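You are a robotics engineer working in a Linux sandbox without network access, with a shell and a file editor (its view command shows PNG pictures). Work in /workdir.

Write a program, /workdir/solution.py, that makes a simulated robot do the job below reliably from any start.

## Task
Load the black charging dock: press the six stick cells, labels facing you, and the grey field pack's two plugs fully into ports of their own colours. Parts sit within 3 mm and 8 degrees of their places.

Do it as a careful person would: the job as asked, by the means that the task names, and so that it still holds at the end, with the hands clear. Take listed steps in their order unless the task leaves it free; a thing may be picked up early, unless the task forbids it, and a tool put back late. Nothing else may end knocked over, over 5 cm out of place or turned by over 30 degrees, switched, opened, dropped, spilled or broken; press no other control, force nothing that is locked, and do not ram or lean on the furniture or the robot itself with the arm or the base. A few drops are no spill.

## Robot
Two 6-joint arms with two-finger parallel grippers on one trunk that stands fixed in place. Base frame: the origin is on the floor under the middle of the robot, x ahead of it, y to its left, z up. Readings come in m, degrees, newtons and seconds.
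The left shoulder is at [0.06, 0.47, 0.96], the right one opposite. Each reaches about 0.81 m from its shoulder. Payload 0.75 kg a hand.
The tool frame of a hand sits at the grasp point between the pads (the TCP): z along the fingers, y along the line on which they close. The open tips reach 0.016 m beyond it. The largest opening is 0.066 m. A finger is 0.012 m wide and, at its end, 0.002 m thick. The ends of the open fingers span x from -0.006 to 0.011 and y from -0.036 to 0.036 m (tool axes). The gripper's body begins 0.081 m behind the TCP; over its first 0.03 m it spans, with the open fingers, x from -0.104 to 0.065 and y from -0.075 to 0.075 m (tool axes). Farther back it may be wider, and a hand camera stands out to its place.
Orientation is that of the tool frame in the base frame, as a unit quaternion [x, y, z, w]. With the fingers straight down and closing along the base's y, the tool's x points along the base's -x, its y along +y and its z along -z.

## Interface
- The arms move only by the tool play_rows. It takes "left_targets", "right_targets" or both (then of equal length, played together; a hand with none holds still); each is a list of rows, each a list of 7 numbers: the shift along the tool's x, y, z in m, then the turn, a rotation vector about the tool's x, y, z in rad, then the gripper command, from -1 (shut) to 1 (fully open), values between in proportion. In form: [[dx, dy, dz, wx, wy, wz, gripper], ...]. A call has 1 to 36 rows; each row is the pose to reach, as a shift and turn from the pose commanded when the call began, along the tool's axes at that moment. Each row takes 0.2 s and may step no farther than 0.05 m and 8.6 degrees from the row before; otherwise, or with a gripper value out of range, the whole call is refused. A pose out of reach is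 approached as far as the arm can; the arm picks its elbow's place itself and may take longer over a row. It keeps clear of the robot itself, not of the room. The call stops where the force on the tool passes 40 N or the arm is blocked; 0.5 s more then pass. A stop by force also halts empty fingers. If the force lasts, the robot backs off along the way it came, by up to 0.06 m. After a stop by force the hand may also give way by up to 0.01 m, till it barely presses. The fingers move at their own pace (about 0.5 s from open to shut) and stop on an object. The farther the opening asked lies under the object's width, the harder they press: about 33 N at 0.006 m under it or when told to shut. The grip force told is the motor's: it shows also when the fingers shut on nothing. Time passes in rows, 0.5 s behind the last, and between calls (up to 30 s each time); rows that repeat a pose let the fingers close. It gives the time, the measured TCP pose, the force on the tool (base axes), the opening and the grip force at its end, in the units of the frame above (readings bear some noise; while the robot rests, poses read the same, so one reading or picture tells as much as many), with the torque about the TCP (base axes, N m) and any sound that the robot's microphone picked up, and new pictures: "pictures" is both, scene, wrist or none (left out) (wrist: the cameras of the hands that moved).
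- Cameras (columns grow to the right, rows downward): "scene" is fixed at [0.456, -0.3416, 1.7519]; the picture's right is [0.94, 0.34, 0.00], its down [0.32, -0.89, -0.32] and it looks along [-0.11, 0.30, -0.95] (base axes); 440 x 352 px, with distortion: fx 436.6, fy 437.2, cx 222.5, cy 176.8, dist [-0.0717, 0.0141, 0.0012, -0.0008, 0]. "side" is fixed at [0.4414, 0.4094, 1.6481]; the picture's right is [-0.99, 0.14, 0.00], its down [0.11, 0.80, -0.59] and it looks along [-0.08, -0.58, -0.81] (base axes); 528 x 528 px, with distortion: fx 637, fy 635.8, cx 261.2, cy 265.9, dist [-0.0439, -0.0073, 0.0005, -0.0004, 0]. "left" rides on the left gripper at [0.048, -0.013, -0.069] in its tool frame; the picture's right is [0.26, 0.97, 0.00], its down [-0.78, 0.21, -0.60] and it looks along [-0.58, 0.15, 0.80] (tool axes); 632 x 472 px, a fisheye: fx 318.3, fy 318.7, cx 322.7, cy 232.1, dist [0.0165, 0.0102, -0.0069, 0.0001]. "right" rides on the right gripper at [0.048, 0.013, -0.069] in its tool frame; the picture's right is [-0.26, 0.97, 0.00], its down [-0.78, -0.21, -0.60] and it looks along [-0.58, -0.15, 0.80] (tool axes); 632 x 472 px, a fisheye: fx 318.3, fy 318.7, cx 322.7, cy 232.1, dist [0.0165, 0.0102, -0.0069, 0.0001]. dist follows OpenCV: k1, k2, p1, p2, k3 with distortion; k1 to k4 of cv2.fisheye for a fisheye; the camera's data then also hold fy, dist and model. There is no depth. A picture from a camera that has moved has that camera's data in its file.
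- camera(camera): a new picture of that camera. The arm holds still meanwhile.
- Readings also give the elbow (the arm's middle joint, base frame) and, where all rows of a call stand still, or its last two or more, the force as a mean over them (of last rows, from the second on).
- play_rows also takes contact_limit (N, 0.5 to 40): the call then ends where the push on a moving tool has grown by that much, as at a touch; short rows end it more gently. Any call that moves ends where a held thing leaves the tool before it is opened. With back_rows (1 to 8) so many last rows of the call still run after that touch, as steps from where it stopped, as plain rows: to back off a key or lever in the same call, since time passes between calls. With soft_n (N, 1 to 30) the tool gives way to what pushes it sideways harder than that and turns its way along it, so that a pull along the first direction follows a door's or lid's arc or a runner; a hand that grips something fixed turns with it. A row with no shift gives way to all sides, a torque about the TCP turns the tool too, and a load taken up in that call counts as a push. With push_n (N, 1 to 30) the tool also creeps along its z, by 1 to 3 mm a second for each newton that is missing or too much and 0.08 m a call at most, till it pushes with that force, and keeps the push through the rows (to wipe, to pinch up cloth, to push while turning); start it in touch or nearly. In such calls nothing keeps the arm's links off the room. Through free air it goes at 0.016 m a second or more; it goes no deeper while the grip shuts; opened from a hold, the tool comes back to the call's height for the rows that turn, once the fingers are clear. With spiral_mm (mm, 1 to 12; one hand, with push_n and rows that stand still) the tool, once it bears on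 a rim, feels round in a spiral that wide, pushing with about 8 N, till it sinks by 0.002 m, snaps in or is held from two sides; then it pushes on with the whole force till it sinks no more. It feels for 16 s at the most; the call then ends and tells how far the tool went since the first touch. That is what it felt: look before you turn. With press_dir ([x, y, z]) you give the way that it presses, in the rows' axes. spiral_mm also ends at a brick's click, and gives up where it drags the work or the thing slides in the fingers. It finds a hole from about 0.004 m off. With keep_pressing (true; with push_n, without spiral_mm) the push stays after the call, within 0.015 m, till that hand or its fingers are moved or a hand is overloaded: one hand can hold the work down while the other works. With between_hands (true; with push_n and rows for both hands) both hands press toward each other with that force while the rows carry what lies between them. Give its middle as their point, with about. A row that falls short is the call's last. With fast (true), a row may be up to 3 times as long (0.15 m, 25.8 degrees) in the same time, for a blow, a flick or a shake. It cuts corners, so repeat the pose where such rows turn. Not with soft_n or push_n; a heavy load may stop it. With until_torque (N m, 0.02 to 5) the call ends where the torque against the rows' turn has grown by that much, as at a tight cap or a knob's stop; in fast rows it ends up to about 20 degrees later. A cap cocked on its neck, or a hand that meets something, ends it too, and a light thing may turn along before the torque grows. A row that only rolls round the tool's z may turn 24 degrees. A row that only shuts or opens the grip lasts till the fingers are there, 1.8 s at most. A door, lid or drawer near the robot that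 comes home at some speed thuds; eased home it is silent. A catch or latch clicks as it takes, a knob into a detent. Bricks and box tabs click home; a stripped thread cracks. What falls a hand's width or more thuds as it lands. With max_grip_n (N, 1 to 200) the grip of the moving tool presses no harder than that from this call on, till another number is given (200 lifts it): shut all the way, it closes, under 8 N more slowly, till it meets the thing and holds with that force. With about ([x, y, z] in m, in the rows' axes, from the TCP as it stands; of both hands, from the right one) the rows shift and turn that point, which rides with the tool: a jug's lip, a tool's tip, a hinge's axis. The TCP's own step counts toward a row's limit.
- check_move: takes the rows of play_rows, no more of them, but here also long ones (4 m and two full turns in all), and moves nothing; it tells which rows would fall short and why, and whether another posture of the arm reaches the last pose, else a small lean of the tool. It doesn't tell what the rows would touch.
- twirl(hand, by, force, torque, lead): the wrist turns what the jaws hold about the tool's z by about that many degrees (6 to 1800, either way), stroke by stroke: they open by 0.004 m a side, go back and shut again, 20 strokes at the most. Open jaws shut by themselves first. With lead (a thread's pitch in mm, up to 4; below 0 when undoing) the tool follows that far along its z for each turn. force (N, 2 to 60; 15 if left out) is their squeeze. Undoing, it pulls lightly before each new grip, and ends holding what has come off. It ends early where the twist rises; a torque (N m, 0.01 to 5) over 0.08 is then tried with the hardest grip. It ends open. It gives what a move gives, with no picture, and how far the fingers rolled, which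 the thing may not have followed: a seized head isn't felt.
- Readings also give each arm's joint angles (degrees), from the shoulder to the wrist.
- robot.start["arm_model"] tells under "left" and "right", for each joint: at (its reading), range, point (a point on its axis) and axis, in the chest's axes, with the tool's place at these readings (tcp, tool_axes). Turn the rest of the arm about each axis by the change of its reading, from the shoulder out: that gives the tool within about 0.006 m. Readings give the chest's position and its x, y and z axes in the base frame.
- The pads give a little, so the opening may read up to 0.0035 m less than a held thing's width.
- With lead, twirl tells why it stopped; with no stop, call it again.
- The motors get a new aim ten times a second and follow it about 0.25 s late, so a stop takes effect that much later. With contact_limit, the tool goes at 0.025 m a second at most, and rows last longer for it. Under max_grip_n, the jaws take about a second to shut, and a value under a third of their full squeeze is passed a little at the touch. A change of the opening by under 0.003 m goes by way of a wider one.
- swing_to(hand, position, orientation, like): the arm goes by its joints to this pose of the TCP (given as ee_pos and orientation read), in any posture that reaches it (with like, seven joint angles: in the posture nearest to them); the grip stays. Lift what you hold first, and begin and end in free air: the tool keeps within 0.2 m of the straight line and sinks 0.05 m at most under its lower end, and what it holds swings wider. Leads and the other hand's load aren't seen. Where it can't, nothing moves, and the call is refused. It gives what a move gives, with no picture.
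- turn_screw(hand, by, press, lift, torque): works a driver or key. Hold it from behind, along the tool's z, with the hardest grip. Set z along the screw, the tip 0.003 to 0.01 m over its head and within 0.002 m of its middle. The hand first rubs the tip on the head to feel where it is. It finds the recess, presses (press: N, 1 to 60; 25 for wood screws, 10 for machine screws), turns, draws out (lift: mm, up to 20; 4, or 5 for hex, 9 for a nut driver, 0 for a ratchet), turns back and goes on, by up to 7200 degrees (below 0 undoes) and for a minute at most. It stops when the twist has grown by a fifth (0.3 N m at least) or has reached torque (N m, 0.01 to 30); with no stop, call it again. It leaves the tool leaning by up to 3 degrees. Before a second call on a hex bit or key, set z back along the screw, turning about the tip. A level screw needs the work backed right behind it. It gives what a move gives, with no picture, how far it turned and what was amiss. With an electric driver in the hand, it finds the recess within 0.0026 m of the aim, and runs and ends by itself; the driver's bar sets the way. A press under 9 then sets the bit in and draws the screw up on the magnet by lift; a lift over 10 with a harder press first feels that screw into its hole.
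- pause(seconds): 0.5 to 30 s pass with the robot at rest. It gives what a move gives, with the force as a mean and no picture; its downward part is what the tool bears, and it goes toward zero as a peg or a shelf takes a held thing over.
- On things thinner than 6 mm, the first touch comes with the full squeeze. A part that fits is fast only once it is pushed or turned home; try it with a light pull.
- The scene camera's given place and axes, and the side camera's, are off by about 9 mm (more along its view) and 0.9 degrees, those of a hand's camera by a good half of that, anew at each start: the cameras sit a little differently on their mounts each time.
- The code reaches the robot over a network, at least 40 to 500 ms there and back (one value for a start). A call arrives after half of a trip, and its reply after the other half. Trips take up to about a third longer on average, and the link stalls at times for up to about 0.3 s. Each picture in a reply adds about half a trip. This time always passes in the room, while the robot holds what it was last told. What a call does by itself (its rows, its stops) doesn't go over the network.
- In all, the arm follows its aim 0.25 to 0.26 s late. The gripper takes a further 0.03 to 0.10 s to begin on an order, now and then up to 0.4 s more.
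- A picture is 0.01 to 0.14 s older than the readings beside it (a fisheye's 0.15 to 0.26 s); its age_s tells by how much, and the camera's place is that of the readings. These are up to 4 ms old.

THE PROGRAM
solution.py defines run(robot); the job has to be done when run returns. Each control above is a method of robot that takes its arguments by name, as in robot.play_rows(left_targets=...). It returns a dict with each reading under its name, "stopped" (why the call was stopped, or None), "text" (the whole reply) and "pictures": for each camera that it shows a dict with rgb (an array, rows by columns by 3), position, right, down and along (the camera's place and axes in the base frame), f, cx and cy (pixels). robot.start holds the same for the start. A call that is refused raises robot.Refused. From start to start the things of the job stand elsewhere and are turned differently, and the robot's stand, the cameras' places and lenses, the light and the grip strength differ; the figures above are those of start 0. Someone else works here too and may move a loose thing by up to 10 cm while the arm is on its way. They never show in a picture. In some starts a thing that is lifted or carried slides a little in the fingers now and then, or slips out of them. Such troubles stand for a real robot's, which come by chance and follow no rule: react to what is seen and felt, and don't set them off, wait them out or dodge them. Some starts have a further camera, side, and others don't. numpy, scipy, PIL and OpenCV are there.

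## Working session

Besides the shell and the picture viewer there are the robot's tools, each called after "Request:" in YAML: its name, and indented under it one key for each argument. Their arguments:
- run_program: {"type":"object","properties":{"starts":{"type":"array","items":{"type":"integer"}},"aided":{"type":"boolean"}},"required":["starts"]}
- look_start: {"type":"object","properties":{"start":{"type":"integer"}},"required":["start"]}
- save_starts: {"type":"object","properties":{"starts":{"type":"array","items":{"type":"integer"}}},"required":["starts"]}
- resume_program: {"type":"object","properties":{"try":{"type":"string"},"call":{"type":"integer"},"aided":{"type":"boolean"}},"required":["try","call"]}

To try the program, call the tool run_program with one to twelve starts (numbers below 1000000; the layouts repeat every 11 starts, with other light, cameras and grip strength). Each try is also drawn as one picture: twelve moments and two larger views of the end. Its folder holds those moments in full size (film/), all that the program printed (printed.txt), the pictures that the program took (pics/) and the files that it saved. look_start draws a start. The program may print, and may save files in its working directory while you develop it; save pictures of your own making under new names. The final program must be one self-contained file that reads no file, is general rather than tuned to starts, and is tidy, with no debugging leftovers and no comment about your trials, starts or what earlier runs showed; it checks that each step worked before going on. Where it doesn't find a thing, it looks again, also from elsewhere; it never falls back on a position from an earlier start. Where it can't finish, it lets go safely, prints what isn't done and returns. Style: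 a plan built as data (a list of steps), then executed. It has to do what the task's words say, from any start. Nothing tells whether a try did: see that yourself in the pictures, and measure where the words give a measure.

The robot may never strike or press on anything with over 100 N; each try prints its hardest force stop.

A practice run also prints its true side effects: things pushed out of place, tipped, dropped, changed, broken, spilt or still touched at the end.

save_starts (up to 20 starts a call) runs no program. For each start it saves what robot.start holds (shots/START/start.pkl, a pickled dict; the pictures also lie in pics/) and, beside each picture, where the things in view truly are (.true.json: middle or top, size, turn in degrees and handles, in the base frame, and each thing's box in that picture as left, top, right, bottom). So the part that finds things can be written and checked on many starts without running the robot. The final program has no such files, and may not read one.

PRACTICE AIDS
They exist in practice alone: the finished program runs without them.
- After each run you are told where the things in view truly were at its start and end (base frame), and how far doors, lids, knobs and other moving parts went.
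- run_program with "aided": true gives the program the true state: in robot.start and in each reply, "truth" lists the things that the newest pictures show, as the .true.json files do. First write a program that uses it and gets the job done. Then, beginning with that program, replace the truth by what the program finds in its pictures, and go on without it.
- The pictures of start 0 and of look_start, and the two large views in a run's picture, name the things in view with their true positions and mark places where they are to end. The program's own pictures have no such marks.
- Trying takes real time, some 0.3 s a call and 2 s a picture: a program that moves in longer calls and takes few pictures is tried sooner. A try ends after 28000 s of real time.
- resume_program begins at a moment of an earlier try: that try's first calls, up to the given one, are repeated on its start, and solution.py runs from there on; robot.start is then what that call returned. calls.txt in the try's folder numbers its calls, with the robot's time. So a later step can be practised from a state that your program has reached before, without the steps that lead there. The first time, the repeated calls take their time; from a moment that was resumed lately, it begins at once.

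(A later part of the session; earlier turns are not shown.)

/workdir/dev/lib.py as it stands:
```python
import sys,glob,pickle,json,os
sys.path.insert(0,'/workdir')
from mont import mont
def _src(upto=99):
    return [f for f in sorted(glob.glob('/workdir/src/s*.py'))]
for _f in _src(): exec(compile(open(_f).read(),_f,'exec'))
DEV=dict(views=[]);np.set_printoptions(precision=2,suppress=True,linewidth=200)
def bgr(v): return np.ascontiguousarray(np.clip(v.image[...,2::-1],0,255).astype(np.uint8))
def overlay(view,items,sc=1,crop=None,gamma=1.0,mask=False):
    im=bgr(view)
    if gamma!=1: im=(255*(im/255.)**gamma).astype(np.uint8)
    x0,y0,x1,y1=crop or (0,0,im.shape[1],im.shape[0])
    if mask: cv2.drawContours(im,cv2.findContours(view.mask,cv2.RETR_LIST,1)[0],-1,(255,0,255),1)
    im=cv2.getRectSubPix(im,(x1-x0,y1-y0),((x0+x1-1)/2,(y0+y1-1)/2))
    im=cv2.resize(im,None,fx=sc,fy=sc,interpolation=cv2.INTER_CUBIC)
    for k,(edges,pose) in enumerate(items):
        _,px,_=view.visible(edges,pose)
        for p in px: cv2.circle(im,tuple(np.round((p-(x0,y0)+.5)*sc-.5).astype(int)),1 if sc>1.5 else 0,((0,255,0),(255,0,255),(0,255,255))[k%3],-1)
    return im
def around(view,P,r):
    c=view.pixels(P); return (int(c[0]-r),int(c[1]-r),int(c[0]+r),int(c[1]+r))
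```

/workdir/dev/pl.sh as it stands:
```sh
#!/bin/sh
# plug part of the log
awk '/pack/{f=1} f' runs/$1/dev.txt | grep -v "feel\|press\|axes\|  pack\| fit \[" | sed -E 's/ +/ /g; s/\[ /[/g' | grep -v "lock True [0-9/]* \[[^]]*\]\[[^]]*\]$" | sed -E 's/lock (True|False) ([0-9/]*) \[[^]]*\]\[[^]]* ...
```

```bash
cd /workdir && for s in 39 40; do echo "#### $s"; dev/pl.sh 016_start$s; done; cat src/s2_shapes.py
```

```text
#### 39
 seek yellow plug 0.85 [-97.25 240.01 -1.16]
 study yellow plug 0.71 0.16 (array([-98.06, 240.14, -0.2 ]), 0, -141)
 seek white plug 0.7 [-164.42 158.66 0.03]
 study white plug 0.68 0.0 (array([-164.56, 158.69, 0.24]), 9, 59)
plan 3 3.54
== yellow plug the wide spare slot call 278 left side 0 tilt 30 10.0 10 hazard 0.0 t 712.5
 confirm 0.75 [0. 0.01 0. -0.04 -0.16 0.06]
 confirm 0.76 [-0. -0.02 -0.01 0.19 0.02 -0.1 ]
 grasp error [0.33 0.41 0.77]
 width 14.5
 [v64 c291] left True load [39]/[45] [0.33 0.65 -0.15][0.28 -0.05 -0.95] at [-98.44 240.27 28.67]
 [v65 c295] left True load [38]/[45] [-0.02 -0.74 -0.03][0.13 0.03 0.3 ] at [-135.9 182.54 44.32]
 [v66 c297] left True load [41]/[48] [0.23 -0.85 0.15][0.19 -0.01 -0.49] at [-136.72 181.23 28.73]
 seated yellow plug the wide spare slot 0.63 [-0.01 0.02 3.29] 2.5
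Setback: the yellow plug does not sit in the wide spare slot.
 study yellow plug 0.88 0.16 (array([-136.75, 182.06, 18.44]), 13, -1)
 study white plug 0.66 0.0 (array([-164.45, 158.2 , -0.1 ]), 8, 59)
plan 2 1.61
== yellow plug the yellow port call 333 left side 0 tilt 55 10.0 10 hazard 0.0 t 883.5
 confirm 0.71 [-0. 0.01 -0.01 0.04 -0.16 -0.31]
 confirm 0.67 [0.01 -0.04 0.03 0.74 0.2 0.13]
 grasp error [-0.27 -0.88 -0.74]
 width 15.100000000000001
 [v78 c345] left True load [46]/[49] [-0.29 0.49 0.61][0.42 0.21 0.97] at [-137.3 182.1 38.32]
 [v79 c347] left True load [44]/[48] [-0.36 0.48 0.76][0.08 0.05 -0.21] at [-2.26 150.18 46.69]
 [v80 c349] left True load [44]/[48] [-0.47 0.09 0.88][-0.02 0. 0.04] at [0.11 149.29 34.94]
 !! c374 play_rows None ['heard: snap']
 seated yellow plug the yellow port 0.82 [0.04 0.29 -0.05] 1.5
 study white plug 0.75 0.0 (array([-165.04, 158.1 , 0.51]), 51, -120)
plan 3 7.96
== white plug the narrow spare slot call 397 left side 0 tilt 10 10.0 10 hazard 0.03 t 1025.9
 confirm 0.6 [-0.03 0.03 0.02 -0.04 -0.45 -0.31]
 confirm 0.55 [-0.01 0. -0.02 -0.14 -0.18 0.03]
 grasp error [-0.88 -0.62 1.65]
 width 13.899999999999999
 [v90 c409] left True load [32]/[50] [1.02 1.05 -0.17][0.72 0.01 0.32] at [-166.77 160.8 28.83]
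 [v91 c412] left True load [36]/[49] [0.54 1.26 -0.07][-0.17 0.06 -0.06] at [-137. 217.38 40.79]
 [v92 c414] left True load [37]/[49] [0.34 -0.72 0.06][0.03 0.03 0.39] at [-135.36 214.6 25.81]
 seated white plug the narrow spare slot 0.22 [0.14 0.18 0.95] 1.7
Setback: the white plug does not sit in the narrow spare slot.
 study white plug 0.7 0.0 (array([-135.52, 216.99, 18.88]), 13, 179)
plan 2 4.87
== white plug the white port call 460 left side 90 tilt 35 10.0 10 hazard 0.01 t 1232.0
 confirm 0.7 [-0. 0.03 0.02 -0.47 0.08 0.17]
 confirm 0.79 [-0.01 -0.04 -0.01 0.87 -0.78 0.54]
 grasp error [0.23 -0.19 -0.08]
 width 6.7
 [v102 c472] left True load [28]/[47] [-0.33 -0.58 -0.44][-0.13 -0.16 0.26] at [-136.88 216.92 41.41]
 [v103 c474] left True load [25]/[47] [0.03 -0.8 -0.4 ][0.38 -0.42 0. ] at [-1. 180.3 41.67]
 [v104 c476] left True load [18]/[47] [-0.06 -0.01 -0.14][0.12 -0.26 -0.2 ] at [1.72 178.16 27.97]
 !! c489 play_rows None ['heard: snap']
 seated white plug the white port 0.67 [-0.33 0.11 1.57] 0.8
 seated yellow plug the yellow port 0.82 [0.04 0.12 -0.41] 2.5
 seated white plug the white port 0.73 [0.32 0.12 0.39] 2.6
All cells and plugs are docked.
calls 511 views 112 cpu 283
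#### 40
 seek yellow plug 0.85 [-96.15 240.35 -0.32]
 study yellow plug 0.7 0.15 (array([-96.45, 240.29, -0.49]), 0, 109)
 seek white plug 0.68 [-176.75 190.33 0.87]
 study white plug 0.63 0.0 (array([-177.38, 190.5 , 0.24]), 12, 167)
plan 3 4.43
== yellow plug the wide spare slot call 319 left side 0 tilt 25 10.0 10 hazard 0.0 t 787.0
 confirm 0.82 [0. -0. -0.01 0.87 0.43 -0.29]
 confirm 0.8 [-0.01 0.01 -0.01 0.24 -0.12 -0.1 ]
 grasp error [-0.9 0.74 -1.37]
 width 14.7
 [v69 c331] left True load [41]/[48] [-0.33 -0.81 0.34][0.36 0.37 0.02] at [-99.36 240. 25.78]
 [v70 c334] left True load [43]/[48] [-0.93 0.73 0.49][0.21 0.08 -0.56] at [-137.26 180.99 42.93]
 [v71 c336] left True load [42]/[48] [-0.74 -0.1 0.49][0.23 0.14 -0.29] at [-138.22 180.94 27.39]
 seated yellow plug the wide spare slot 0.57 [0.02 0.4 2.58] 4.4
 study yellow plug 0.86 0.09 (array([-136.69, 182.27, 18.3 ]), 13, -1)
 study white plug 0.62 0.0 (array([-177.35, 190.62, 0.19]), 12, -13)
plan 2 1.64
== yellow plug the yellow port call 371 left side 0 tilt 55 10.0 10 hazard 0.0 t 932.9
 confirm 0.73 [0.02 -0.01 0.07 0.98 0.54 0.08]
 confirm 0.69 [0.01 -0.06 0.01 0.42 0.23 0.24]
 grasp error [1.99 0.38 0.08]
 width 14.7
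 [v83 c383] left True load [38]/[44] [-0.36 -0.02 0.11][0.38 0.18 0.71] at [-137.27 183.63 36.35]
 [v84 c385] left True load [38]/[44] [-0.04 0.19 -0.11][0.14 0.15 -0.19] at [-1.23 148.84 47.65]
 [v85 c387] left True load [37]/[44] [-0.1 0.21 -0.01][-0. 0.13 -0.01] at [-0.29 149.56 35.7 ]
 !! c403 play_rows None ['heard: snap']
 seated yellow plug the yellow port 0.68 [0.07 0.36 0.28] 0.6
 study white plug 0.66 0.0 (array([-176.99, 187.74, 2.41]), 47, -13)
plan 2 4.7
== white plug the white port call 426 left side 270 tilt 45 10.0 10 hazard 0.0 t 1055.9
 confirm 0.49 [0.01 0.01 -0.02 -0.22 0.14 0.39]
 confirm 0.42 [0. -0.08 0.07 0.54 0.08 -0.14]
 confirm wide 0.36 [0. -0. -0.01 -0.02 0.23 -0.02]
 grasp error [-0.38 -0.05 -4.64]
 grasp error [-0.35 -1.11 -0.61]
 width 7.0
 [v95 c442] left True load [27]/[40] [0.1 -0.41 0.19][0.34 -0.02 -0.12] at [-178.9 188.1 31.61]
 [v96 c445] left True load [31]/[40] [-0.01 -0.35 0.38][0.26 -0.06 0.16] at [-0.16 181.56 40.13]
 [v97 c447] left True load [27]/[40] [0.05 0.11 0.53][0.01 -0.08 -0.01] at [-0.4 179.32 28.53]
 !! c469 play_rows None ['heard: snap']
 seated white plug the white port 0.69 [-0.04 0. 1.27] 2.8
 seated yellow plug the yellow port 0.8 [0.04 0.45 -0.46] 1.6
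 seated white plug the white port 0.66 [-0.09 0.21 1.9 ] 0.9
Setback: the white plug does not sit in the white port.
 study white plug 0.56 0.0 (array([0.16, 179.99, 17.9 ]), 2, 178)
 study white plug 0.55 0.01 (array([-0.09, 180.34, 18.04]), 2, 178)
 study white plug 0.57 0.0 (array([-0.04, 180.28, 17.89]), 2, 179)
 seated yellow plug the yellow port 0.86 [-0.1 0.35 -0.71] 2.6
 seated white plug the white port 0.69 [0.07 -0.17 1.76] 0.5
All cells and plugs are docked.
calls 517 views 117 cpu 307


# ---------------------------------------------------------------- shapes of the things

DECK = 23.3                     # height of the dock's and of the rack's top
PORT_PITCH, SLOT_PITCH = 24.0, 32.0
POWER_Y, BALANCE_Y = 150.0, 180.0
SOCKET_HEIGHT = 8.0
SLOT_FLOOR = 4.0
DOCK = block((-31.8, -15.3, 0), (19.2, 194.6, DECK))
SOCKET = block((-4.2, POWER_Y - 8, DECK), (4.2, POWER_Y + 8, DECK + SOCKET_HEIGHT))
RACK = block((-16, -18, 0), (16, 245.5, DECK))
CELL = block((-3.3, -5.8, 0), (3.3, 5.8, 68))
G = dict(ct=6.8, cw=11.4, bev=1.3, top=68., tip=7., collar=14.5, tw=7., tt=4., lw=9.05, l0=29.6, l1=61.5, kt=6.5, kw=11.5,
         sy=149.8, sw=15.8, st=8.3, sh=8.1, sk=2.55, sx=0.,
         pnt=6.1, pnw=13.6, pnk=1.6, pnl=7.5, pbt=8., pbw=15.5, pbk=2.2, pbz=21.1, pct=7.2, pcw=14.2, pcz=27.4, pr=1.7,
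         bnt=3.8, bnw=10., bnl=6.8, bbt=7.6, bbw=14.6, bbz=21.8, br=0.95, lx=40.1, ly=16.8, kx=67.1, ky=21.1, kz=27.)
POWER_PLUG = block((-4, -7.8, 0), (4, 7.8, 28))
BALANCE_PLUG = block((-3.8, -7.3, 0), (3.8, 7.3, 22))
PACK = block((-22, -68, 0), (22, 68, 28))


def footprint(box):
    (x0, y0, _), (x1, y1, _) = box.low, box.high
    return np.array([(x1, y0, 0), (x1, y1, 0), (x0, y1, 0), (x0, y0, 0)])


def dock_edges():
    found = [prism(footprint(DOCK), DECK, -LIGHT, 9, 7, ('top', 'bottom')),
             prism(outline(G['st'], G['sw'], DECK, 0, G['sk']) + (G['sx'], G['sy'], 0), G['sh'], YELLOW, 4, 1.2)]
    ports = [(i * PORT_PITCH, (16.4, 19.3), (4.7, 7.9)) for i in range(6)] + [(BALANCE_Y, (16.6, 19.8), (4.6, 10.7))]
    for y, pad, hole in ports:
        found += [marking(outline(*pad, DECK) + y * Y, Z, VIVID, 4, 3.3),
                  marking(outline(*hole, DECK) + y * Y, Z, -VIVID, 4, 1.7)]
    return np.vstack(found)


def rack_edges():
    return np.vstack([prism(footprint(RACK), DECK, WOOD, 9, 4, ('top', 'bottom')),
                      marking(outline(6.9, 14.1, DECK) + 196 * Y, Z, -LIGHT, 4, 1.7),
                      marking(outline(4.5, 10.5, DECK) + 230 * Y, Z, -LIGHT, 4, 1.7)])


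def cell_edges(colour):
    face, w = -G['ct'] / 2, G['lw'] / 2
    label = [(face, w, G['l0']), (face, -w, G['l0']), (face, -w, G['l1']), (face, w, G['l1'])]
    return np.vstack([marking(label, -X, np.array([0, 1.0, 0, 0]), 2, 1.2),
                      seam(outline(G['kt'], G['kw'], G['collar']), -HUE[colour], 1.5),
                      prism(outline(G['ct'], G['cw'], G['collar'], G['bev']), G['top'] - G['collar'], ANY, 3, 1.5, ('sides', 'top')),
                      prism(outline(G['kt'], G['kw'], G['tip']), G['collar'] - G['tip'], -LIGHT, 1.5, 1.2, ('sides', 'bottom')),
                      prism(outline(G['tt'], G['tw']), G['tip'] - 2, ANY, 1.5, 1.0, ('sides', 'bottom'))])


def lead_edges(radius, z, tone):
    return prism(outline(2 * radius, 2 * radius, z, 0.6 * radius), 4.5, tone, 1.2, 1.0, ('sides',))


def power_plug_edges():
    body = outline(G['pbt'], G['pbw'], G['pnl'], 0, G['pbk'])
    return np.vstack([prism(outline(G['pnt'], G['pnw'], 0, 0, G['pnk']), G['pnl'] - 1, YELLOW, 1.2, 0.8, ('sides', 'bottom')),
                      prism(body, G['pbz'] - G['pnl'], YELLOW, 1.5, 1.0, ('sides',)),
                      seam(outline(G['pct'], G['pcw'], G['pbz']), YELLOW, 2),
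                      prism(outline(G['pct'], G['pcw'], G['pbz'], 0.6), G['pcz'] - G['pbz'], -LIGHT, 2.5, 1.2, ('sides', 'top')),
                      lead_edges(G['pr'], G['pcz'] + 3, -LIGHT)])


def balance_plug_edges():
    return np.vstack([prism(outline(G['bnt'], G['bnw']), G['bnl'] - 2, ANY, 1.2, 0.8, ('sides', 'bottom')),
                      prism(outline(G['bbt'], G['bbw'], G['bnl']), G['bbz'] - G['bnl'], ANY, 1.8, 1.2, creases=True),
                      lead_edges(G['br'], G['bbz'], HUE['red'])])


def pack_edges():
    return np.vstack([prism(outline(2 * G['ky'], 2 * G['kx']), G['kz'], ANY, 6, 3),
                      marking(outline(2 * G['ly'], 2 * G['lx'], G['kz']), Z, -LIGHT, 6, 2)])


# A shape has its edges, its box, the grasps that suit it as (height of the pinch, its depth along
# the fingers, tilts, cost), and probes along its axis as (tint, weight, heights), the first a sure one.
Shape = namedtuple('Shape', 'edges box pinches probes')
LYING = (55, 62, 70, 90, 110)
SHAPES = {colour: Shape(cell_edges(colour), CELL, [(50, 7, range(30, 61, 5), 0), (60, 10, (35, 40, 45, 50), 0.7), (58, 15.5, LYING, 1.5)],
                        [(colour, 1, (22, 18, 26, 64)), (colour, 0.4, (35, 45, 55)), (colour, -1, (9, 75)), ('dark', 1, (10,))])
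          for colour in HUE}
SHAPES['yellow'] = Shape(power_plug_edges(), POWER_PLUG, [(18, 10, range(0, 56, 5), 0), (18, 15, (35, 45) + LYING, 1.5)],
                         [('yellow', 1, (12, 3, 7, 17)), ('dark', 1, (23, 26, 31)), ('yellow', -0.7, (-6, 26)), ('red', -1, (26, 32))])
SHAPES['white'] = Shape(balance_plug_edges(), BALANCE_PLUG, [(17, 10, range(0, 56, 5), 0), (17, 15, (35, 45) + LYING, 1.5)],
                        [('rosy', 1, (23, 25, 28)), ('white', 1, (19, 17, 13, 9)), ('rosy', -1, (20, 18)), ('white', -0.5, (-8,))])

# A site on the dock, the rack or the table takes parts of the named kinds at the listed turns.
# A part's nose is over its rim at the height clear above the seat, and can only pass the height
# catch if it is in the hole.  On the table a part lies flat, with its nose toward heading.
Site = namedtuple('Site', 'name on place takes turns clear catch heading', defaults=(0, 0, None))
PLUG_SITES = [Site('the yellow port', 'dock', (0, POWER_Y - 0.2, DECK + 1.8), ('yellow',), (0,), 6.3, 6.3),
              Site('the white port', 'dock', (0, BALANCE_Y, DECK - 6.1), ('white',), (0, 180), 6.1, 6.1),
              Site('the wide spare slot', 'rack', (0, 196, DECK - 5.3), ('yellow',), (0, 180), 5.3, 5.3),
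              Site('the narrow spare slot', 'rack', (0, 230, DECK - 5.7), ('white',), (0, 180), 5.7, 5.7)]
TABLE_SITES = ([Site('the table', 'table', (x, y, 6.5), tuple(HUE), (0, 180), heading=heading)
                for x in (-185, -76) for y, heading in ((110, 90), (40, -90))]
               + [Site('the table', 'table', (*place, 6.5), (kind,), (0, 180), heading=heading)
                  for kind, place in (('yellow', (-185, 262)), ('white', (-175, 320))) for heading in (-90, -135, 180)])


def dock_probes():
    ports = [i * PORT_PITCH for i in range(6)]
    return ([((x, y, DECK), 'coloured', 1.0) for x in (-5.5, 5.5) for y in ports]
            + [((x, y, DECK), 'bright', -0.4) for x in (-29, 15) for y in range(0, 181, 30)]
            + [((0, y, DECK), 'coloured', -1.0) for y in (-24, 138, BALANCE_Y)]
            + [((x, BALANCE_Y, DECK), 'bright', 1.0) for x in (-5.5, 5.5)]
            + [((0, POWER_Y, DECK + 8), 'yellow', 1.0)])


def rack_probes():
    return ([((0, i * SLOT_PITCH, z), 'coloured', 1.0) for i in range(6) for z in (27, 69)]
            + [((0, i * SLOT_PITCH, 69), 'coloured', -1.0) for i in (-1, 6)]
            + [((x, y, DECK), 'wood', 0.25) for x in (-12, 12) for y in range(-12, 241, 36)]
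            + [((x, y, DECK), 'coloured', -0.2) for x in (-12, 12) for y in (208, 240)])


def pack_probes():
    return ([((x, y, 28), 'dark', 1.0) for x in (-14, 0, 14) for y in (-38, 38)]
            + [((x, y, 28), 'dark', 0.5) for x in (-15, 15) for y in (-20, 0, 20)]
            + [((x, y, 28), 'yellow', 0.7) for x in (-6, 6) for y in range(-28, 29, 8)]
            + [((x, y, 28), tint, -0.5) for x in (-14, 0, 14) for y in (-62, -50, 50, 62) for tint in ('dark', 'wood', 'coloured')])


# The hand, in the tool's frame.  A finger is given by sections: z, least and greatest x, and
# the distances of its inner and outer side from the grip's face.
FINGER = np.array([(16, -1.2, 8.3, 0, 3), (-20, -13.7, 15.8, 3, 17.5), (-40, -20.6, 22, 5, 35), (-81, -30, 30, 5, 40)])
PALM = [block((-104, -75, -111), (65, 75, -81)), block((30, -30, -90), (65, 30, -52)), block((-70, -50, -240), (45, 50, -111))]
EYE = np.array([47.65, 0, -69.5])  # about where the camera is
PALM_POINTS = np.vstack([box.skin(step) for box, step in zip(PALM, (6.5, 6.5, 20))])


def finger_points(width, side, step):
    depths = span(FINGER[-1, 0], FINGER[0, 0], step)
    sections = np.array([np.interp(depths, FINGER[::-1, 0], FINGER[::-1, k]) for k in range(1, 5)]).T
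    return np.vstack([block((x0, width / 2 + y0, z), (x1, width / 2 + y1, z)).skin(step if z > -30 else 2 * step)
                      for z, (x0, x1, y0, y1) in zip(depths, sections)]) * (1, side, 1)


@functools.lru_cache(maxsize=None)
def hand_points(width):
    return np.vstack([PALM_POINTS] + [finger_points(width, side, 2.5) for side in (-1, 1)])


@functools.lru_cache(maxsize=None)
def hand_tree(width):
    return cKDTree(hand_points(width))


def finger_edges(width):
    found = []
    for side in (-1, 1):
        for a, b, outward in (((8.3, 0, 16), (-1.2, 0, 16), Z), ((-1.2, 0, 16), (-20.6, 5.1, -40), -X),
                              ((8.3, 3, 16), (15.8, 17.5, -20), X + 0.3 * Y)):
            a, b = (np.add((a, b), width / 2 * Y)) * (1, side, 1)
            found.append(edge(a, b, outward * (1, side, 1), -LIGHT, 2.5, 2, -Z, -Z, 0.0))
    return np.vstack(found)


def hand_camera(name):
    """The pose of a hand's camera in its tool's frame, as built."""
    s = 1 if name == 'left' else -1
    axes = [(0.256 * s, 0.9667, 0), (-0.776, 0.2056 * s, -0.5964), (-0.5765, 0.1527 * s, 0.8027)]
    return frame(nearest_rotation(np.array(axes).T), (47.65, -12.6 * s, -69.5))
```

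```bash
cd /workdir && cat dev/ck.py dev/tk.py dev/tr.py dev/sv.py; ls runs/016_start36/film | head -20; grep -n "feel\|press" runs/016_start36/dev.txt | tail -22 | cut -c1-150
```

```text
"""helpers to load a checkpoint offline: ck(run, call) -> bench, move"""
exec(open('/workdir/dev/sv.py').read().split("\nif __name__")[0])
import io,time
def cks(r): return pickle.load(open(glob.glob(f'/workdir/runs/{r}*/ck2.pkl')[0],'rb'))
def ck(r,n):
    d=[d for d in cks(r) if d['n']==n][0]
    class U(pickle.Unpickler):
        def persistent_load(self,k): return None if k in('robot','none') else globals()[k[4:]]
    b,m=U(io.BytesIO(d['data'])).load(); b.views=[]
    for p in b.cells+b.plugs:
        p.edges,p.box,p.pinches,p.probes=SHAPES[p.kind]; p.__dict__.setdefault('lead',np.zeros((0,3))); p.__dict__.setdefault('drawn',0); p.back_off=30 if p.kind in HUE else 70
    new={s.name:s for s in PLUG_SITES}; b.sites=[new.get(s.name,s) for s in b.sites]
    for p in b.plugs: p.site=p.site and new[p.site.name]; p.failures=[f for f in p.failures if isinstance(f,np.ndarray)]
    return b,m
def plug_cks(r): return [d['n'] for d in cks(r) if ck(r,d['n'])[1].part.kind not in HUE]
def retrace(b,r,n,D=None):
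    """trace both leads from the views of the round before checkpoint n"""
    D=D or loadrun(r); prev=max(d['n'] for d in cks(r) if d['n']<n)
    E=[e for e in D['views'] if prev<e['call']<=n and e['width']>60 and 'load' not in e]; V=[unpack(e) for e in E]; e2m={id(v):e['mount'] for v,e in zip(V,E)}
    V=[v for v in V if any(p.pose is not None and np.linalg.norm(v.pose[:3,3]-p.pose[:3,3])<235 and unit(carry(p.pose,(0,0,12))-v.pose[:3,3])@(v.pose@inverse(e2m[id(v)])@spin(Y,-12))[:3,2]>0.995 for p in b.plugs)][-16:]
    for p in b.plugs: p.lead=trace_lead(b,p,V) if p.pose is not None and V else np.zeros((0,3))
    return V
def desc(b,m):
    t=m.part.pose@m.grasp.tool
    if isinstance(m,Pull):
        P=carry(t,m.grasp.pad); return f"PULL {m.part.kind[0]} {m.hand.name[0]} s={np.linalg.norm(m.part.lead-P,axis=1).argmin()*1.75:.0f} at {P.round()} z{t[:3,2].round(1)} to {carry(m.goal,m.grasp.pad).round()} hz{hazard(b,m.part,m.grasp):.2f}"
    return f"{m.part.kind[0]} {m.hand.name[0]} s{m.grasp.side} t{round(180-lean_of(m.grasp.tool))} d{m.grasp.pad[2]:.0f} g{m.grasp.gap}>{m.site.name[4:15]},{m.turn} hz{hazard(b,m.part,m.grasp):.2f}"
"""tk.py RUN call... : the confirm views after these checkpoints"""
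exec(open('/workdir/dev/sv.py').read().split("\nif __name__")[0])
ims=[];lab=[]
for a in sys.argv[1:]:
    r,c,*k=a.split(':'); D=loadrun(r); idx=[i for i,e in enumerate(D['views']) if e['call']>int(c)][:int(k[0]) if k else 2]
    for i in idx:
        v=unpack(D['views'][i]); im=v.image[...,:3][20:400,110:530].astype(np.uint8)[...,::1].copy(); ims.append(cv2.resize(im,None,fx=1.3,fy=1.3,interpolation=cv2.INTER_CUBIC)); lab.append(f"{r} {i} c{D['views'][i]['call']}")
ims=[i[...,::-1].copy() for i in ims]
mont(ims,3,'/workdir/v/a.png',lab)
"""tr.py RUN name... : truth changes over time"""
import pickle,sys,glob,numpy as np
D=pickle.load(open(glob.glob(f'/workdir/runs/{sys.argv[1]}*/log.pkl')[0],'rb')); last={}
for n,t in D['truths']:
    for o in t:
        if o['name'] in sys.argv[2:]:
            v=np.r_[np.array(o['centre'])*1000,o.get('yaw',0),o.get('tilt',0)]
            if o['name'] not in last or np.abs(v-last[o['name']]).max()>2.5: print(n,o['name'],v.round()); last[o['name']]=v
"""sv.py RUN cols scale idx[:x0,y0,x1,y1]... -> v/a.png  (idx suffix r = raw)"""
exec(open('/workdir/dev/lib.py').read())
def unpack(e):
    v=View(dict(e['lens'],rgb=cv2.imdecode(e['png'],1))); v.pose=e['pose']; v.mask=cv2.imdecode(e['mask'],0); v.q=e['q']; return v
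def loadrun(r): return pickle.load(open(glob.glob(f'/workdir/runs/{r}*/log.pkl')[0] if not os.path.exists(r) else r+'/log.pkl','rb'))
if __name__=='__main__':
    D=loadrun(sys.argv[1]); ims=[];lab=[]
    for a in sys.argv[4:]:
        t=a.split(':'); raw=t[0].endswith('r'); i=int(t[0].rstrip('r')); e=D['views'][i]; v=unpack(e); crop=tuple(map(int,t[1].split(','))) if len(t)>1 else None
        it=[] if raw else e['items']
        im=overlay(v,[(np.vstack([moved_edges(T,E.astype(float)) for E,T in it]),np.eye(4))] if it else [],float(sys.argv[3]),crop,.75,not raw)
        if 'load' in e and not raw:
            v.mask=v.rim; i2=overlay(v,[(e['load'][0][:0],np.eye(4)),(e['load'][0].astype(float),e['load'][1])],float(sys.argv[3]),crop,.75); m=(i2==(255,0,255)).all(2); im[m]=(0,255,255)
        ims.append(im); lab.append(f"{i} {e['hand']} {e['tag']}")
    mont(ims,int(sys.argv[2]),'/workdir/v/a.png',lab)
00_0s.png
01_60s.png
02_144s.png
03_242s.png
04_354s.png
05_544s.png
06_759s.png
07_1146s.png
08_1350s.png
09_1685s.png
10_1981s.png
11_2401s.png
117:    press [-0.12 -0.06 -0.23] [-0.02 -0.71  0.28 -0.4  -0.36  0.16] 4
128:    feel [0.01 0.56 0.17] [-0.02  0.01  0.33  0.22 -0.17  0.18] None 0 -0.7 1.0
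129:    feel [-0.24  0.35 -1.2 ] [-0.2  -0.14  0.4  -0.26 -0.22  0.41] (np.float64(-0.6), 0.9) 0 0.7 1.0
130:    feel [-0.14 -0.26 -1.74] [ 0.11 -0.43  0.25 -0.28 -0.38  0.82] (np.float64(-0.24003928481415895), np.float64(-0.14824106320590003)) 0 -0.6 2.0
131:    press [-0.14 -0.26  4.66] [ 0.11 -0.43  0.25 -0.28 -0.38  0.82] 1
132:    press [-0.17 -0.08  3.8 ] [ 0.17 -0.15  0.11 -0.43  0.32  0.41] 2
133:    press [-0.17 -0.18  3.7 ] [ 0.16 -0.46 -0.01 -0.46  0.36  0.27] 3
134:    press [0.18 0.21 2.18] [ 0.14 -0.62  0.09 -0.89 -0.04  0.57] 4
136:    press [ 0.17  0.04 -0.19] [ 0.   -0.86  0.06 -0.63 -0.31  0.05] 5
147:    feel [-0.23 -1.72 -0.45] [-0.19 -0.13  0.6  -0.12 -0.26  0.42] None 0 -0.7 1.0
148:    feel [-0.63 -1.2  -0.92] [-0.42 -0.23  0.49 -0.16  0.12 -0.42] (np.float64(-0.6), 0.9) 0 0.7 1.0
149:    feel [-0.46 -0.97 -0.96] [-0.12 -0.21  0.47 -0.25 -0.45  1.03] (np.float64(-1.1), -0.9) 0.0 -0.7 1.0
150:    feel [-0.37 -0.74 -1.46] [-0.6  -0.2   0.58 -0.71 -0.16 -0.38] (np.float64(-1.6), 0.9) -0.2 1.4 1.0
151:    feel [-0.26 -0.79 -2.18] [-0.04 -0.38  0.22 -0.28 -0.35  0.3 ] (np.float64(-0.368953828646414), np.float64(-1.240515464173791)) 0 -0.6 2.0
152:    press [-0.26 -0.78  4.22] [-0.04 -0.38  0.22 -0.28 -0.35  0.3 ] 1
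153:    press [-0.17 -0.55  3.72] [-0.06 -0.39  0.37  0.02 -0.22  0.27] 2
154:    press [-0.38 -0.57  3.3 ] [-0.02 -0.66  0.28 -0.14 -0.2   0.05] 3
155:    press [-0.11 -0.49  2.75] [ 0.04 -0.89  0.28 -0.65 -0.31  0.15] 4
157:    press [ 0.14 -0.45 -0.23] [ 0.04 -0.84  0.06 -0.83 -0.28  0.34] 5
214:    feel [-1.07 -0.9  -1.83] [0.11 0.42 0.38 0.09 0.02 0.14] None 0 -0.7 1.0
215:    press [-0.89  1.08  3.47] [0.11 0.42 0.38 0.09 0.02 0.14] 1
216:    press [ 0.09  1.06 -0.56] [ 0.05  0.36 -0.51  0.39  0.48 -0.53] 2
```

```bash
cd /workdir && for r in 016_start34 016_start42 016_start33 016_start39 016_start40; do echo "## $r"; awk '/== +(yellow|white) plug/{f=1} f' runs/$r/dev.txt | grep "==\|feel\|press\|seated" | awk '/==/{p=($0~/spare/)} p' | sed -E 's/ +/ /g; s/\[ /[/g; s/np.float64//g; s/\] \[[^]]*\]/]/; s/([0-9]\.[0-9]{2})[0-9]+/\1/g' | cut -c1-110; done; python dev/tk.py 016_start36:338:1 016_start34:378:1 016_start34:491:1 016_start42:344:1 016_start36:336:1 016_start34:376:1
```

```text
## 016_start34
== yellow plug the wide spare slot call 360 left side 90 tilt 15 10.0 24 hazard 0.21 t 937.2
 feel [-1.6 0.27 0.25] None 0 -0.7 1.0
 feel [-1.38 0.16 0.18] ((-1.2), 0.9) 0 0.7 1.0
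 feel [-1.55 0. 0.21] ((-1.7), -0.9) 0.1 -0.7 1.0
 feel [-1.34 -0.11 0.4 ] ((-2.2), 0.9) 0.0 1.0 1.0
 feel [-1.47 -0.12 0.27] ((-2.7), -0.9) -0.2 -1.0 1.0
 feel [-1.44 -0.11 0.4 ] ((-3.2), 0.9) -0.6 1.3 1.0
 feel [-1.74 -0.3 0.1 ] ((-3.7), -0.9) -1.1 -1.3 1.0
 feel [-1.77 -0.26 0.19] ((-3.8), 0.9) -1.7 1.7 1.0
 feel [-2.39 -0.24 0.15] ((-3.34), -0.9) -2.3 -1.5 1.0
 feel [-2.3 0.01 0.34] ((-2.89), 0.9) -2.6 2.1 1.0
 feel [-2.87 -0.25 0.06] ((-2.44), -0.9) -2.8 -1.7 1.0
 feel [-2.76 0.23 0.33] ((-1.99), 0.9) -2.7 2.4 1.0
 feel [-3.2 -0.21 0.14] ((-1.54), -0.9) -2.5 -2.0 1.0
 feel [-2.92 -0.15 0.15] ((-1.09), 0.9) -2.0 2.6 1.0
 feel [-3.11 -0.39 -0.04] ((-0.64), -0.9) -1.4 -2.2 1.0
 feel [-1.67 0.34 -0.63] ((-0.19), 0.9) -0.7 3.0 1.0
 feel [-1.64 0.44 -0.77] ((-1.67), (-0.15)) 0 -0.6 2.0
 feel [-1.43 0.31 -0.77] ((-1.63), (0.93)) 0 0.6 3.0
 feel [-1.25 0.21 -0.79] ((-1.43), (-0.18)) 0 -0.6 4.0
 feel [-0.84 -0.12 -0.49] ((-1.25), (0.71)) 0 0.6 5.0
 feel [-0.2 -0.11 -1.72] ((-0.83), (-0.62)) 0 -0.6 6.0
 press [0.11 -0.2 3.58] 1
 press [0.22 0.13 3.32] 2
 press [0.23 0.1 3.4 ] 3
 press [0.23 -0.08 3.32] 4
 press [0.25 -0.08 3.32] 5
 press [0.37 1.13 1.02] 6
 seated yellow plug the wide spare slot 0.11 [0.04 0.03 3.53] 0.9
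== yellow plug the wide spare slot call 457 left side 90 tilt 25 10.0 24 hazard 0.0 t 1267.2
 feel [-1.38 -0.4 -2.47] None 0 -0.7 1.0
 press [0.41 -1.38 2.83] 1
 press [-0.18 -1.03 2.71] 2
 press [-0.25 -0.81 2.8 ] 3
 press [-0.31 -0.7 2.86] 4
 press [-0.34 -0.59 2.94] 5
 press [-0.44 -0.48 2.84] 6
 feel [-2.7 -0.43 -1.28] None 0 -0.7 1.0
 feel [-2.84 -0.41 -2.04] ((-2.70), (0.07)) 0 0.6 2.0
 press [0.4 -2.84 3.26] 1
 press [-0.31 -2.05 3.07] 2
 press [-0.58 -1.37 2.77] 3
 press [-0.84 -0.92 2.7 ] 4
 press [-1.01 -0.6 2.36] 5
 press [-0.99 -0.39 2.28] 6
 seated yellow plug the wide spare slot 0.11 [0.04 0.02 0.08] 3.5
## 016_start42
== yellow plug the wide spare slot call 324 right side 90 tilt 35 10.0 10 hazard 0.79 t 756.4
 feel [-1.8 0.99 0.87] None 0 -0.7 1.0
 feel [-1.6 0.89 0.77] ((-1.2), 0.9) 0 0.7 1.0
 feel [-1.53 0.36 0.43] ((-1.7), -0.9) 0.1 -0.7 1.0
 feel [-1.47 0.29 0.44] ((-2.2), 0.9) 0.1 0.7 1.0
 feel [-1.41 0.18 0.45] ((-2.7), -0.9) -0.2 -1.1 1.0
 feel [-1.36 0.21 0.45] ((-3.2), 0.9) -0.5 0.9 1.0
 feel [-1.43 0.07 0.43] ((-3.7), -0.9) -1.1 -1.5 1.0
 feel [-1.76 0.35 0.39] ((-3.8), 0.9) -1.8 1.2 1.0
 feel [-1.76 0.15 0.3 ] ((-3.34), -0.9) -2.4 -1.9 1.0
 feel [-1.76 0.05 0.29] ((-2.89), 0.9) -2.9 1.4 1.0
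 feel [-1.67 -0.51 0.43] ((-2.44), -0.9) -3.0 -2.2 1.0
 feel [-1.65 -0.54 0.47] ((-1.99), 0.9) -3.0 1.6 1.0
 feel [-1.22 -1.18 0.49] ((-1.54), -0.9) -3.0 -2.4 1.0
 feel [-1.07 -0.98 0.37] ((-1.09), 0.9) -3.0 2.2 1.0
 feel [-1.03 -1.2 0.18] ((-0.64), -0.9) -3.0 -2.3 1.0
 feel [-0.91 -0.97 0.29] ((-0.19), 0.9) -2.9 2.8 1.0
 feel [0.24 -0.95 -5.76] ((0.25), -0.9) -2.7 -2.2 1.0
 press [0.95 0.24 -0.46] 1
 seated yellow plug the wide spare slot 0.18 [-0. -0.03 -1.09] 0.8
== yellow plug the wide spare slot call 395 right side 90 tilt 50 10.0 10 hazard 0.0 t 1007.6
 feel [-1.1 -0.2 -1.2] None 0 -0.7 1.0
 feel [-1.3 0.63 -4.18] ((-1.10), (0.30)) 0 0.6 2.0
 press [-0.62 -1.31 1.12] 1
 press [-0.44 -1.01 -0.65] 2
 seated yellow plug the wide spare slot 0.61 [-0.47 0.01 2.09] 8.0
## 016_start33
== yellow plug the wide spare slot call 334 right side 0 tilt 40 10.0 10 hazard 0.0 t 867.4
 feel [-1.16 -0.09 -1.67] None 0 -0.7 1.0
 press [-1.16 -0.08 3.63] 1
 press [-1.13 -0.52 -0.09] 2
 seated yellow plug the wide spare slot 0.76 [-0.01 -0.26 3.43] 9.1
## 016_start39
== yellow plug the wide spare slot call 278 left side 0 tilt 30 10.0 10 hazard 0.0 t 712.5
 feel [-0.98 -0.14 -1.6 ] None 0 -0.7 1.0
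 press [-0.98 -0.15 3.7 ] 1
 press [-1.37 0.5 2.54] 2
 press [-1.12 0.35 1.43] 3
 press [-1.27 0.32 0.12] 4
 seated yellow plug the wide spare slot 0.63 [-0.01 0.02 3.29] 2.5
== white plug the narrow spare slot call 397 left side 0 tilt 10 10.0 10 hazard 0.03 t 1025.9
 feel [-2.02 1.19 0.61] None 0 -0.7 1.0
 feel [-2.02 1.2 0.61] ((-1.2), 0.9) 0 0.7 1.0
 feel [-2.08 0.99 0.61] ((-1.7), -0.9) 0.2 -0.7 1.0
 feel [-2.09 0.74 0.6 ] ((-2.2), 0.9) 0.4 0.6 1.0
 feel [-2.19 0.64 0.6 ] ((-2.7), -0.9) 0.3 -1.4 1.0
 feel [-1.99 0.53 0.3 ] ((-3.2), 0.9) 0.2 0.7 1.0
 feel [-2.09 0.23 0.3 ] ((-3.7), -0.9) -0.2 -1.9 1.0
 feel [-2.19 0.04 0.3 ] ((-3.8), 0.9) -0.7 0.8 1.0
 feel [-2.52 -0.46 0.39] ((-3.34), -0.9) -1.2 -2.3 1.0
 feel [-2.53 -0.65 0.38] ((-2.89), 0.9) -1.4 1.1 1.0
 feel [-2.46 -0.81 0.39] ((-2.44), -0.9) -1.5 -2.5 1.0
 feel [-2.63 -0.85 0.39] ((-1.99), 0.9) -1.5 1.6 1.0
 feel [-2.52 -1. 0.39] ((-1.54), -0.9) -1.3 -2.5 1.0
 feel [-2.43 -0.96 0.29] ((-1.09), 0.9) -1.0 2.2 1.0
 feel [-2.26 -0.9 0.59] ((-0.64), -0.9) -0.6 -2.4 1.0
 feel [-1.71 -0.52 0.59] ((-0.19), 0.9) -0.2 2.9 1.0
 feel [-0.99 -1.83 0.16] ((0.25), -0.9) 0.3 -2.4 1.0
 feel [0.04 0.1 -1.71] ((0.70), 0.9) 0.7 3.4 1.0
 press [0.04 0.1 3.99] 1
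 press [-0.7 -0.04 1.98] 2
 press [-0.53 -0.96 0.08] 3
 seated white plug the narrow spare slot 0.22 [0.14 0.18 0.95] 1.7
## 016_start40
== yellow plug the wide spare slot call 319 left side 0 tilt 25 10.0 10 hazard 0.0 t 787.0
 feel [-0.59 0.46 -1.6 ] None 0 -0.7 1.0
 press [-0.59 0.45 3.7 ] 1
 press [-0.8 0.64 0.93] 2
 press [-0.73 0.26 -0.48] 3
 seated yellow plug the wide spare slot 0.57 [0.02 0.4 2.58] 4.4
```

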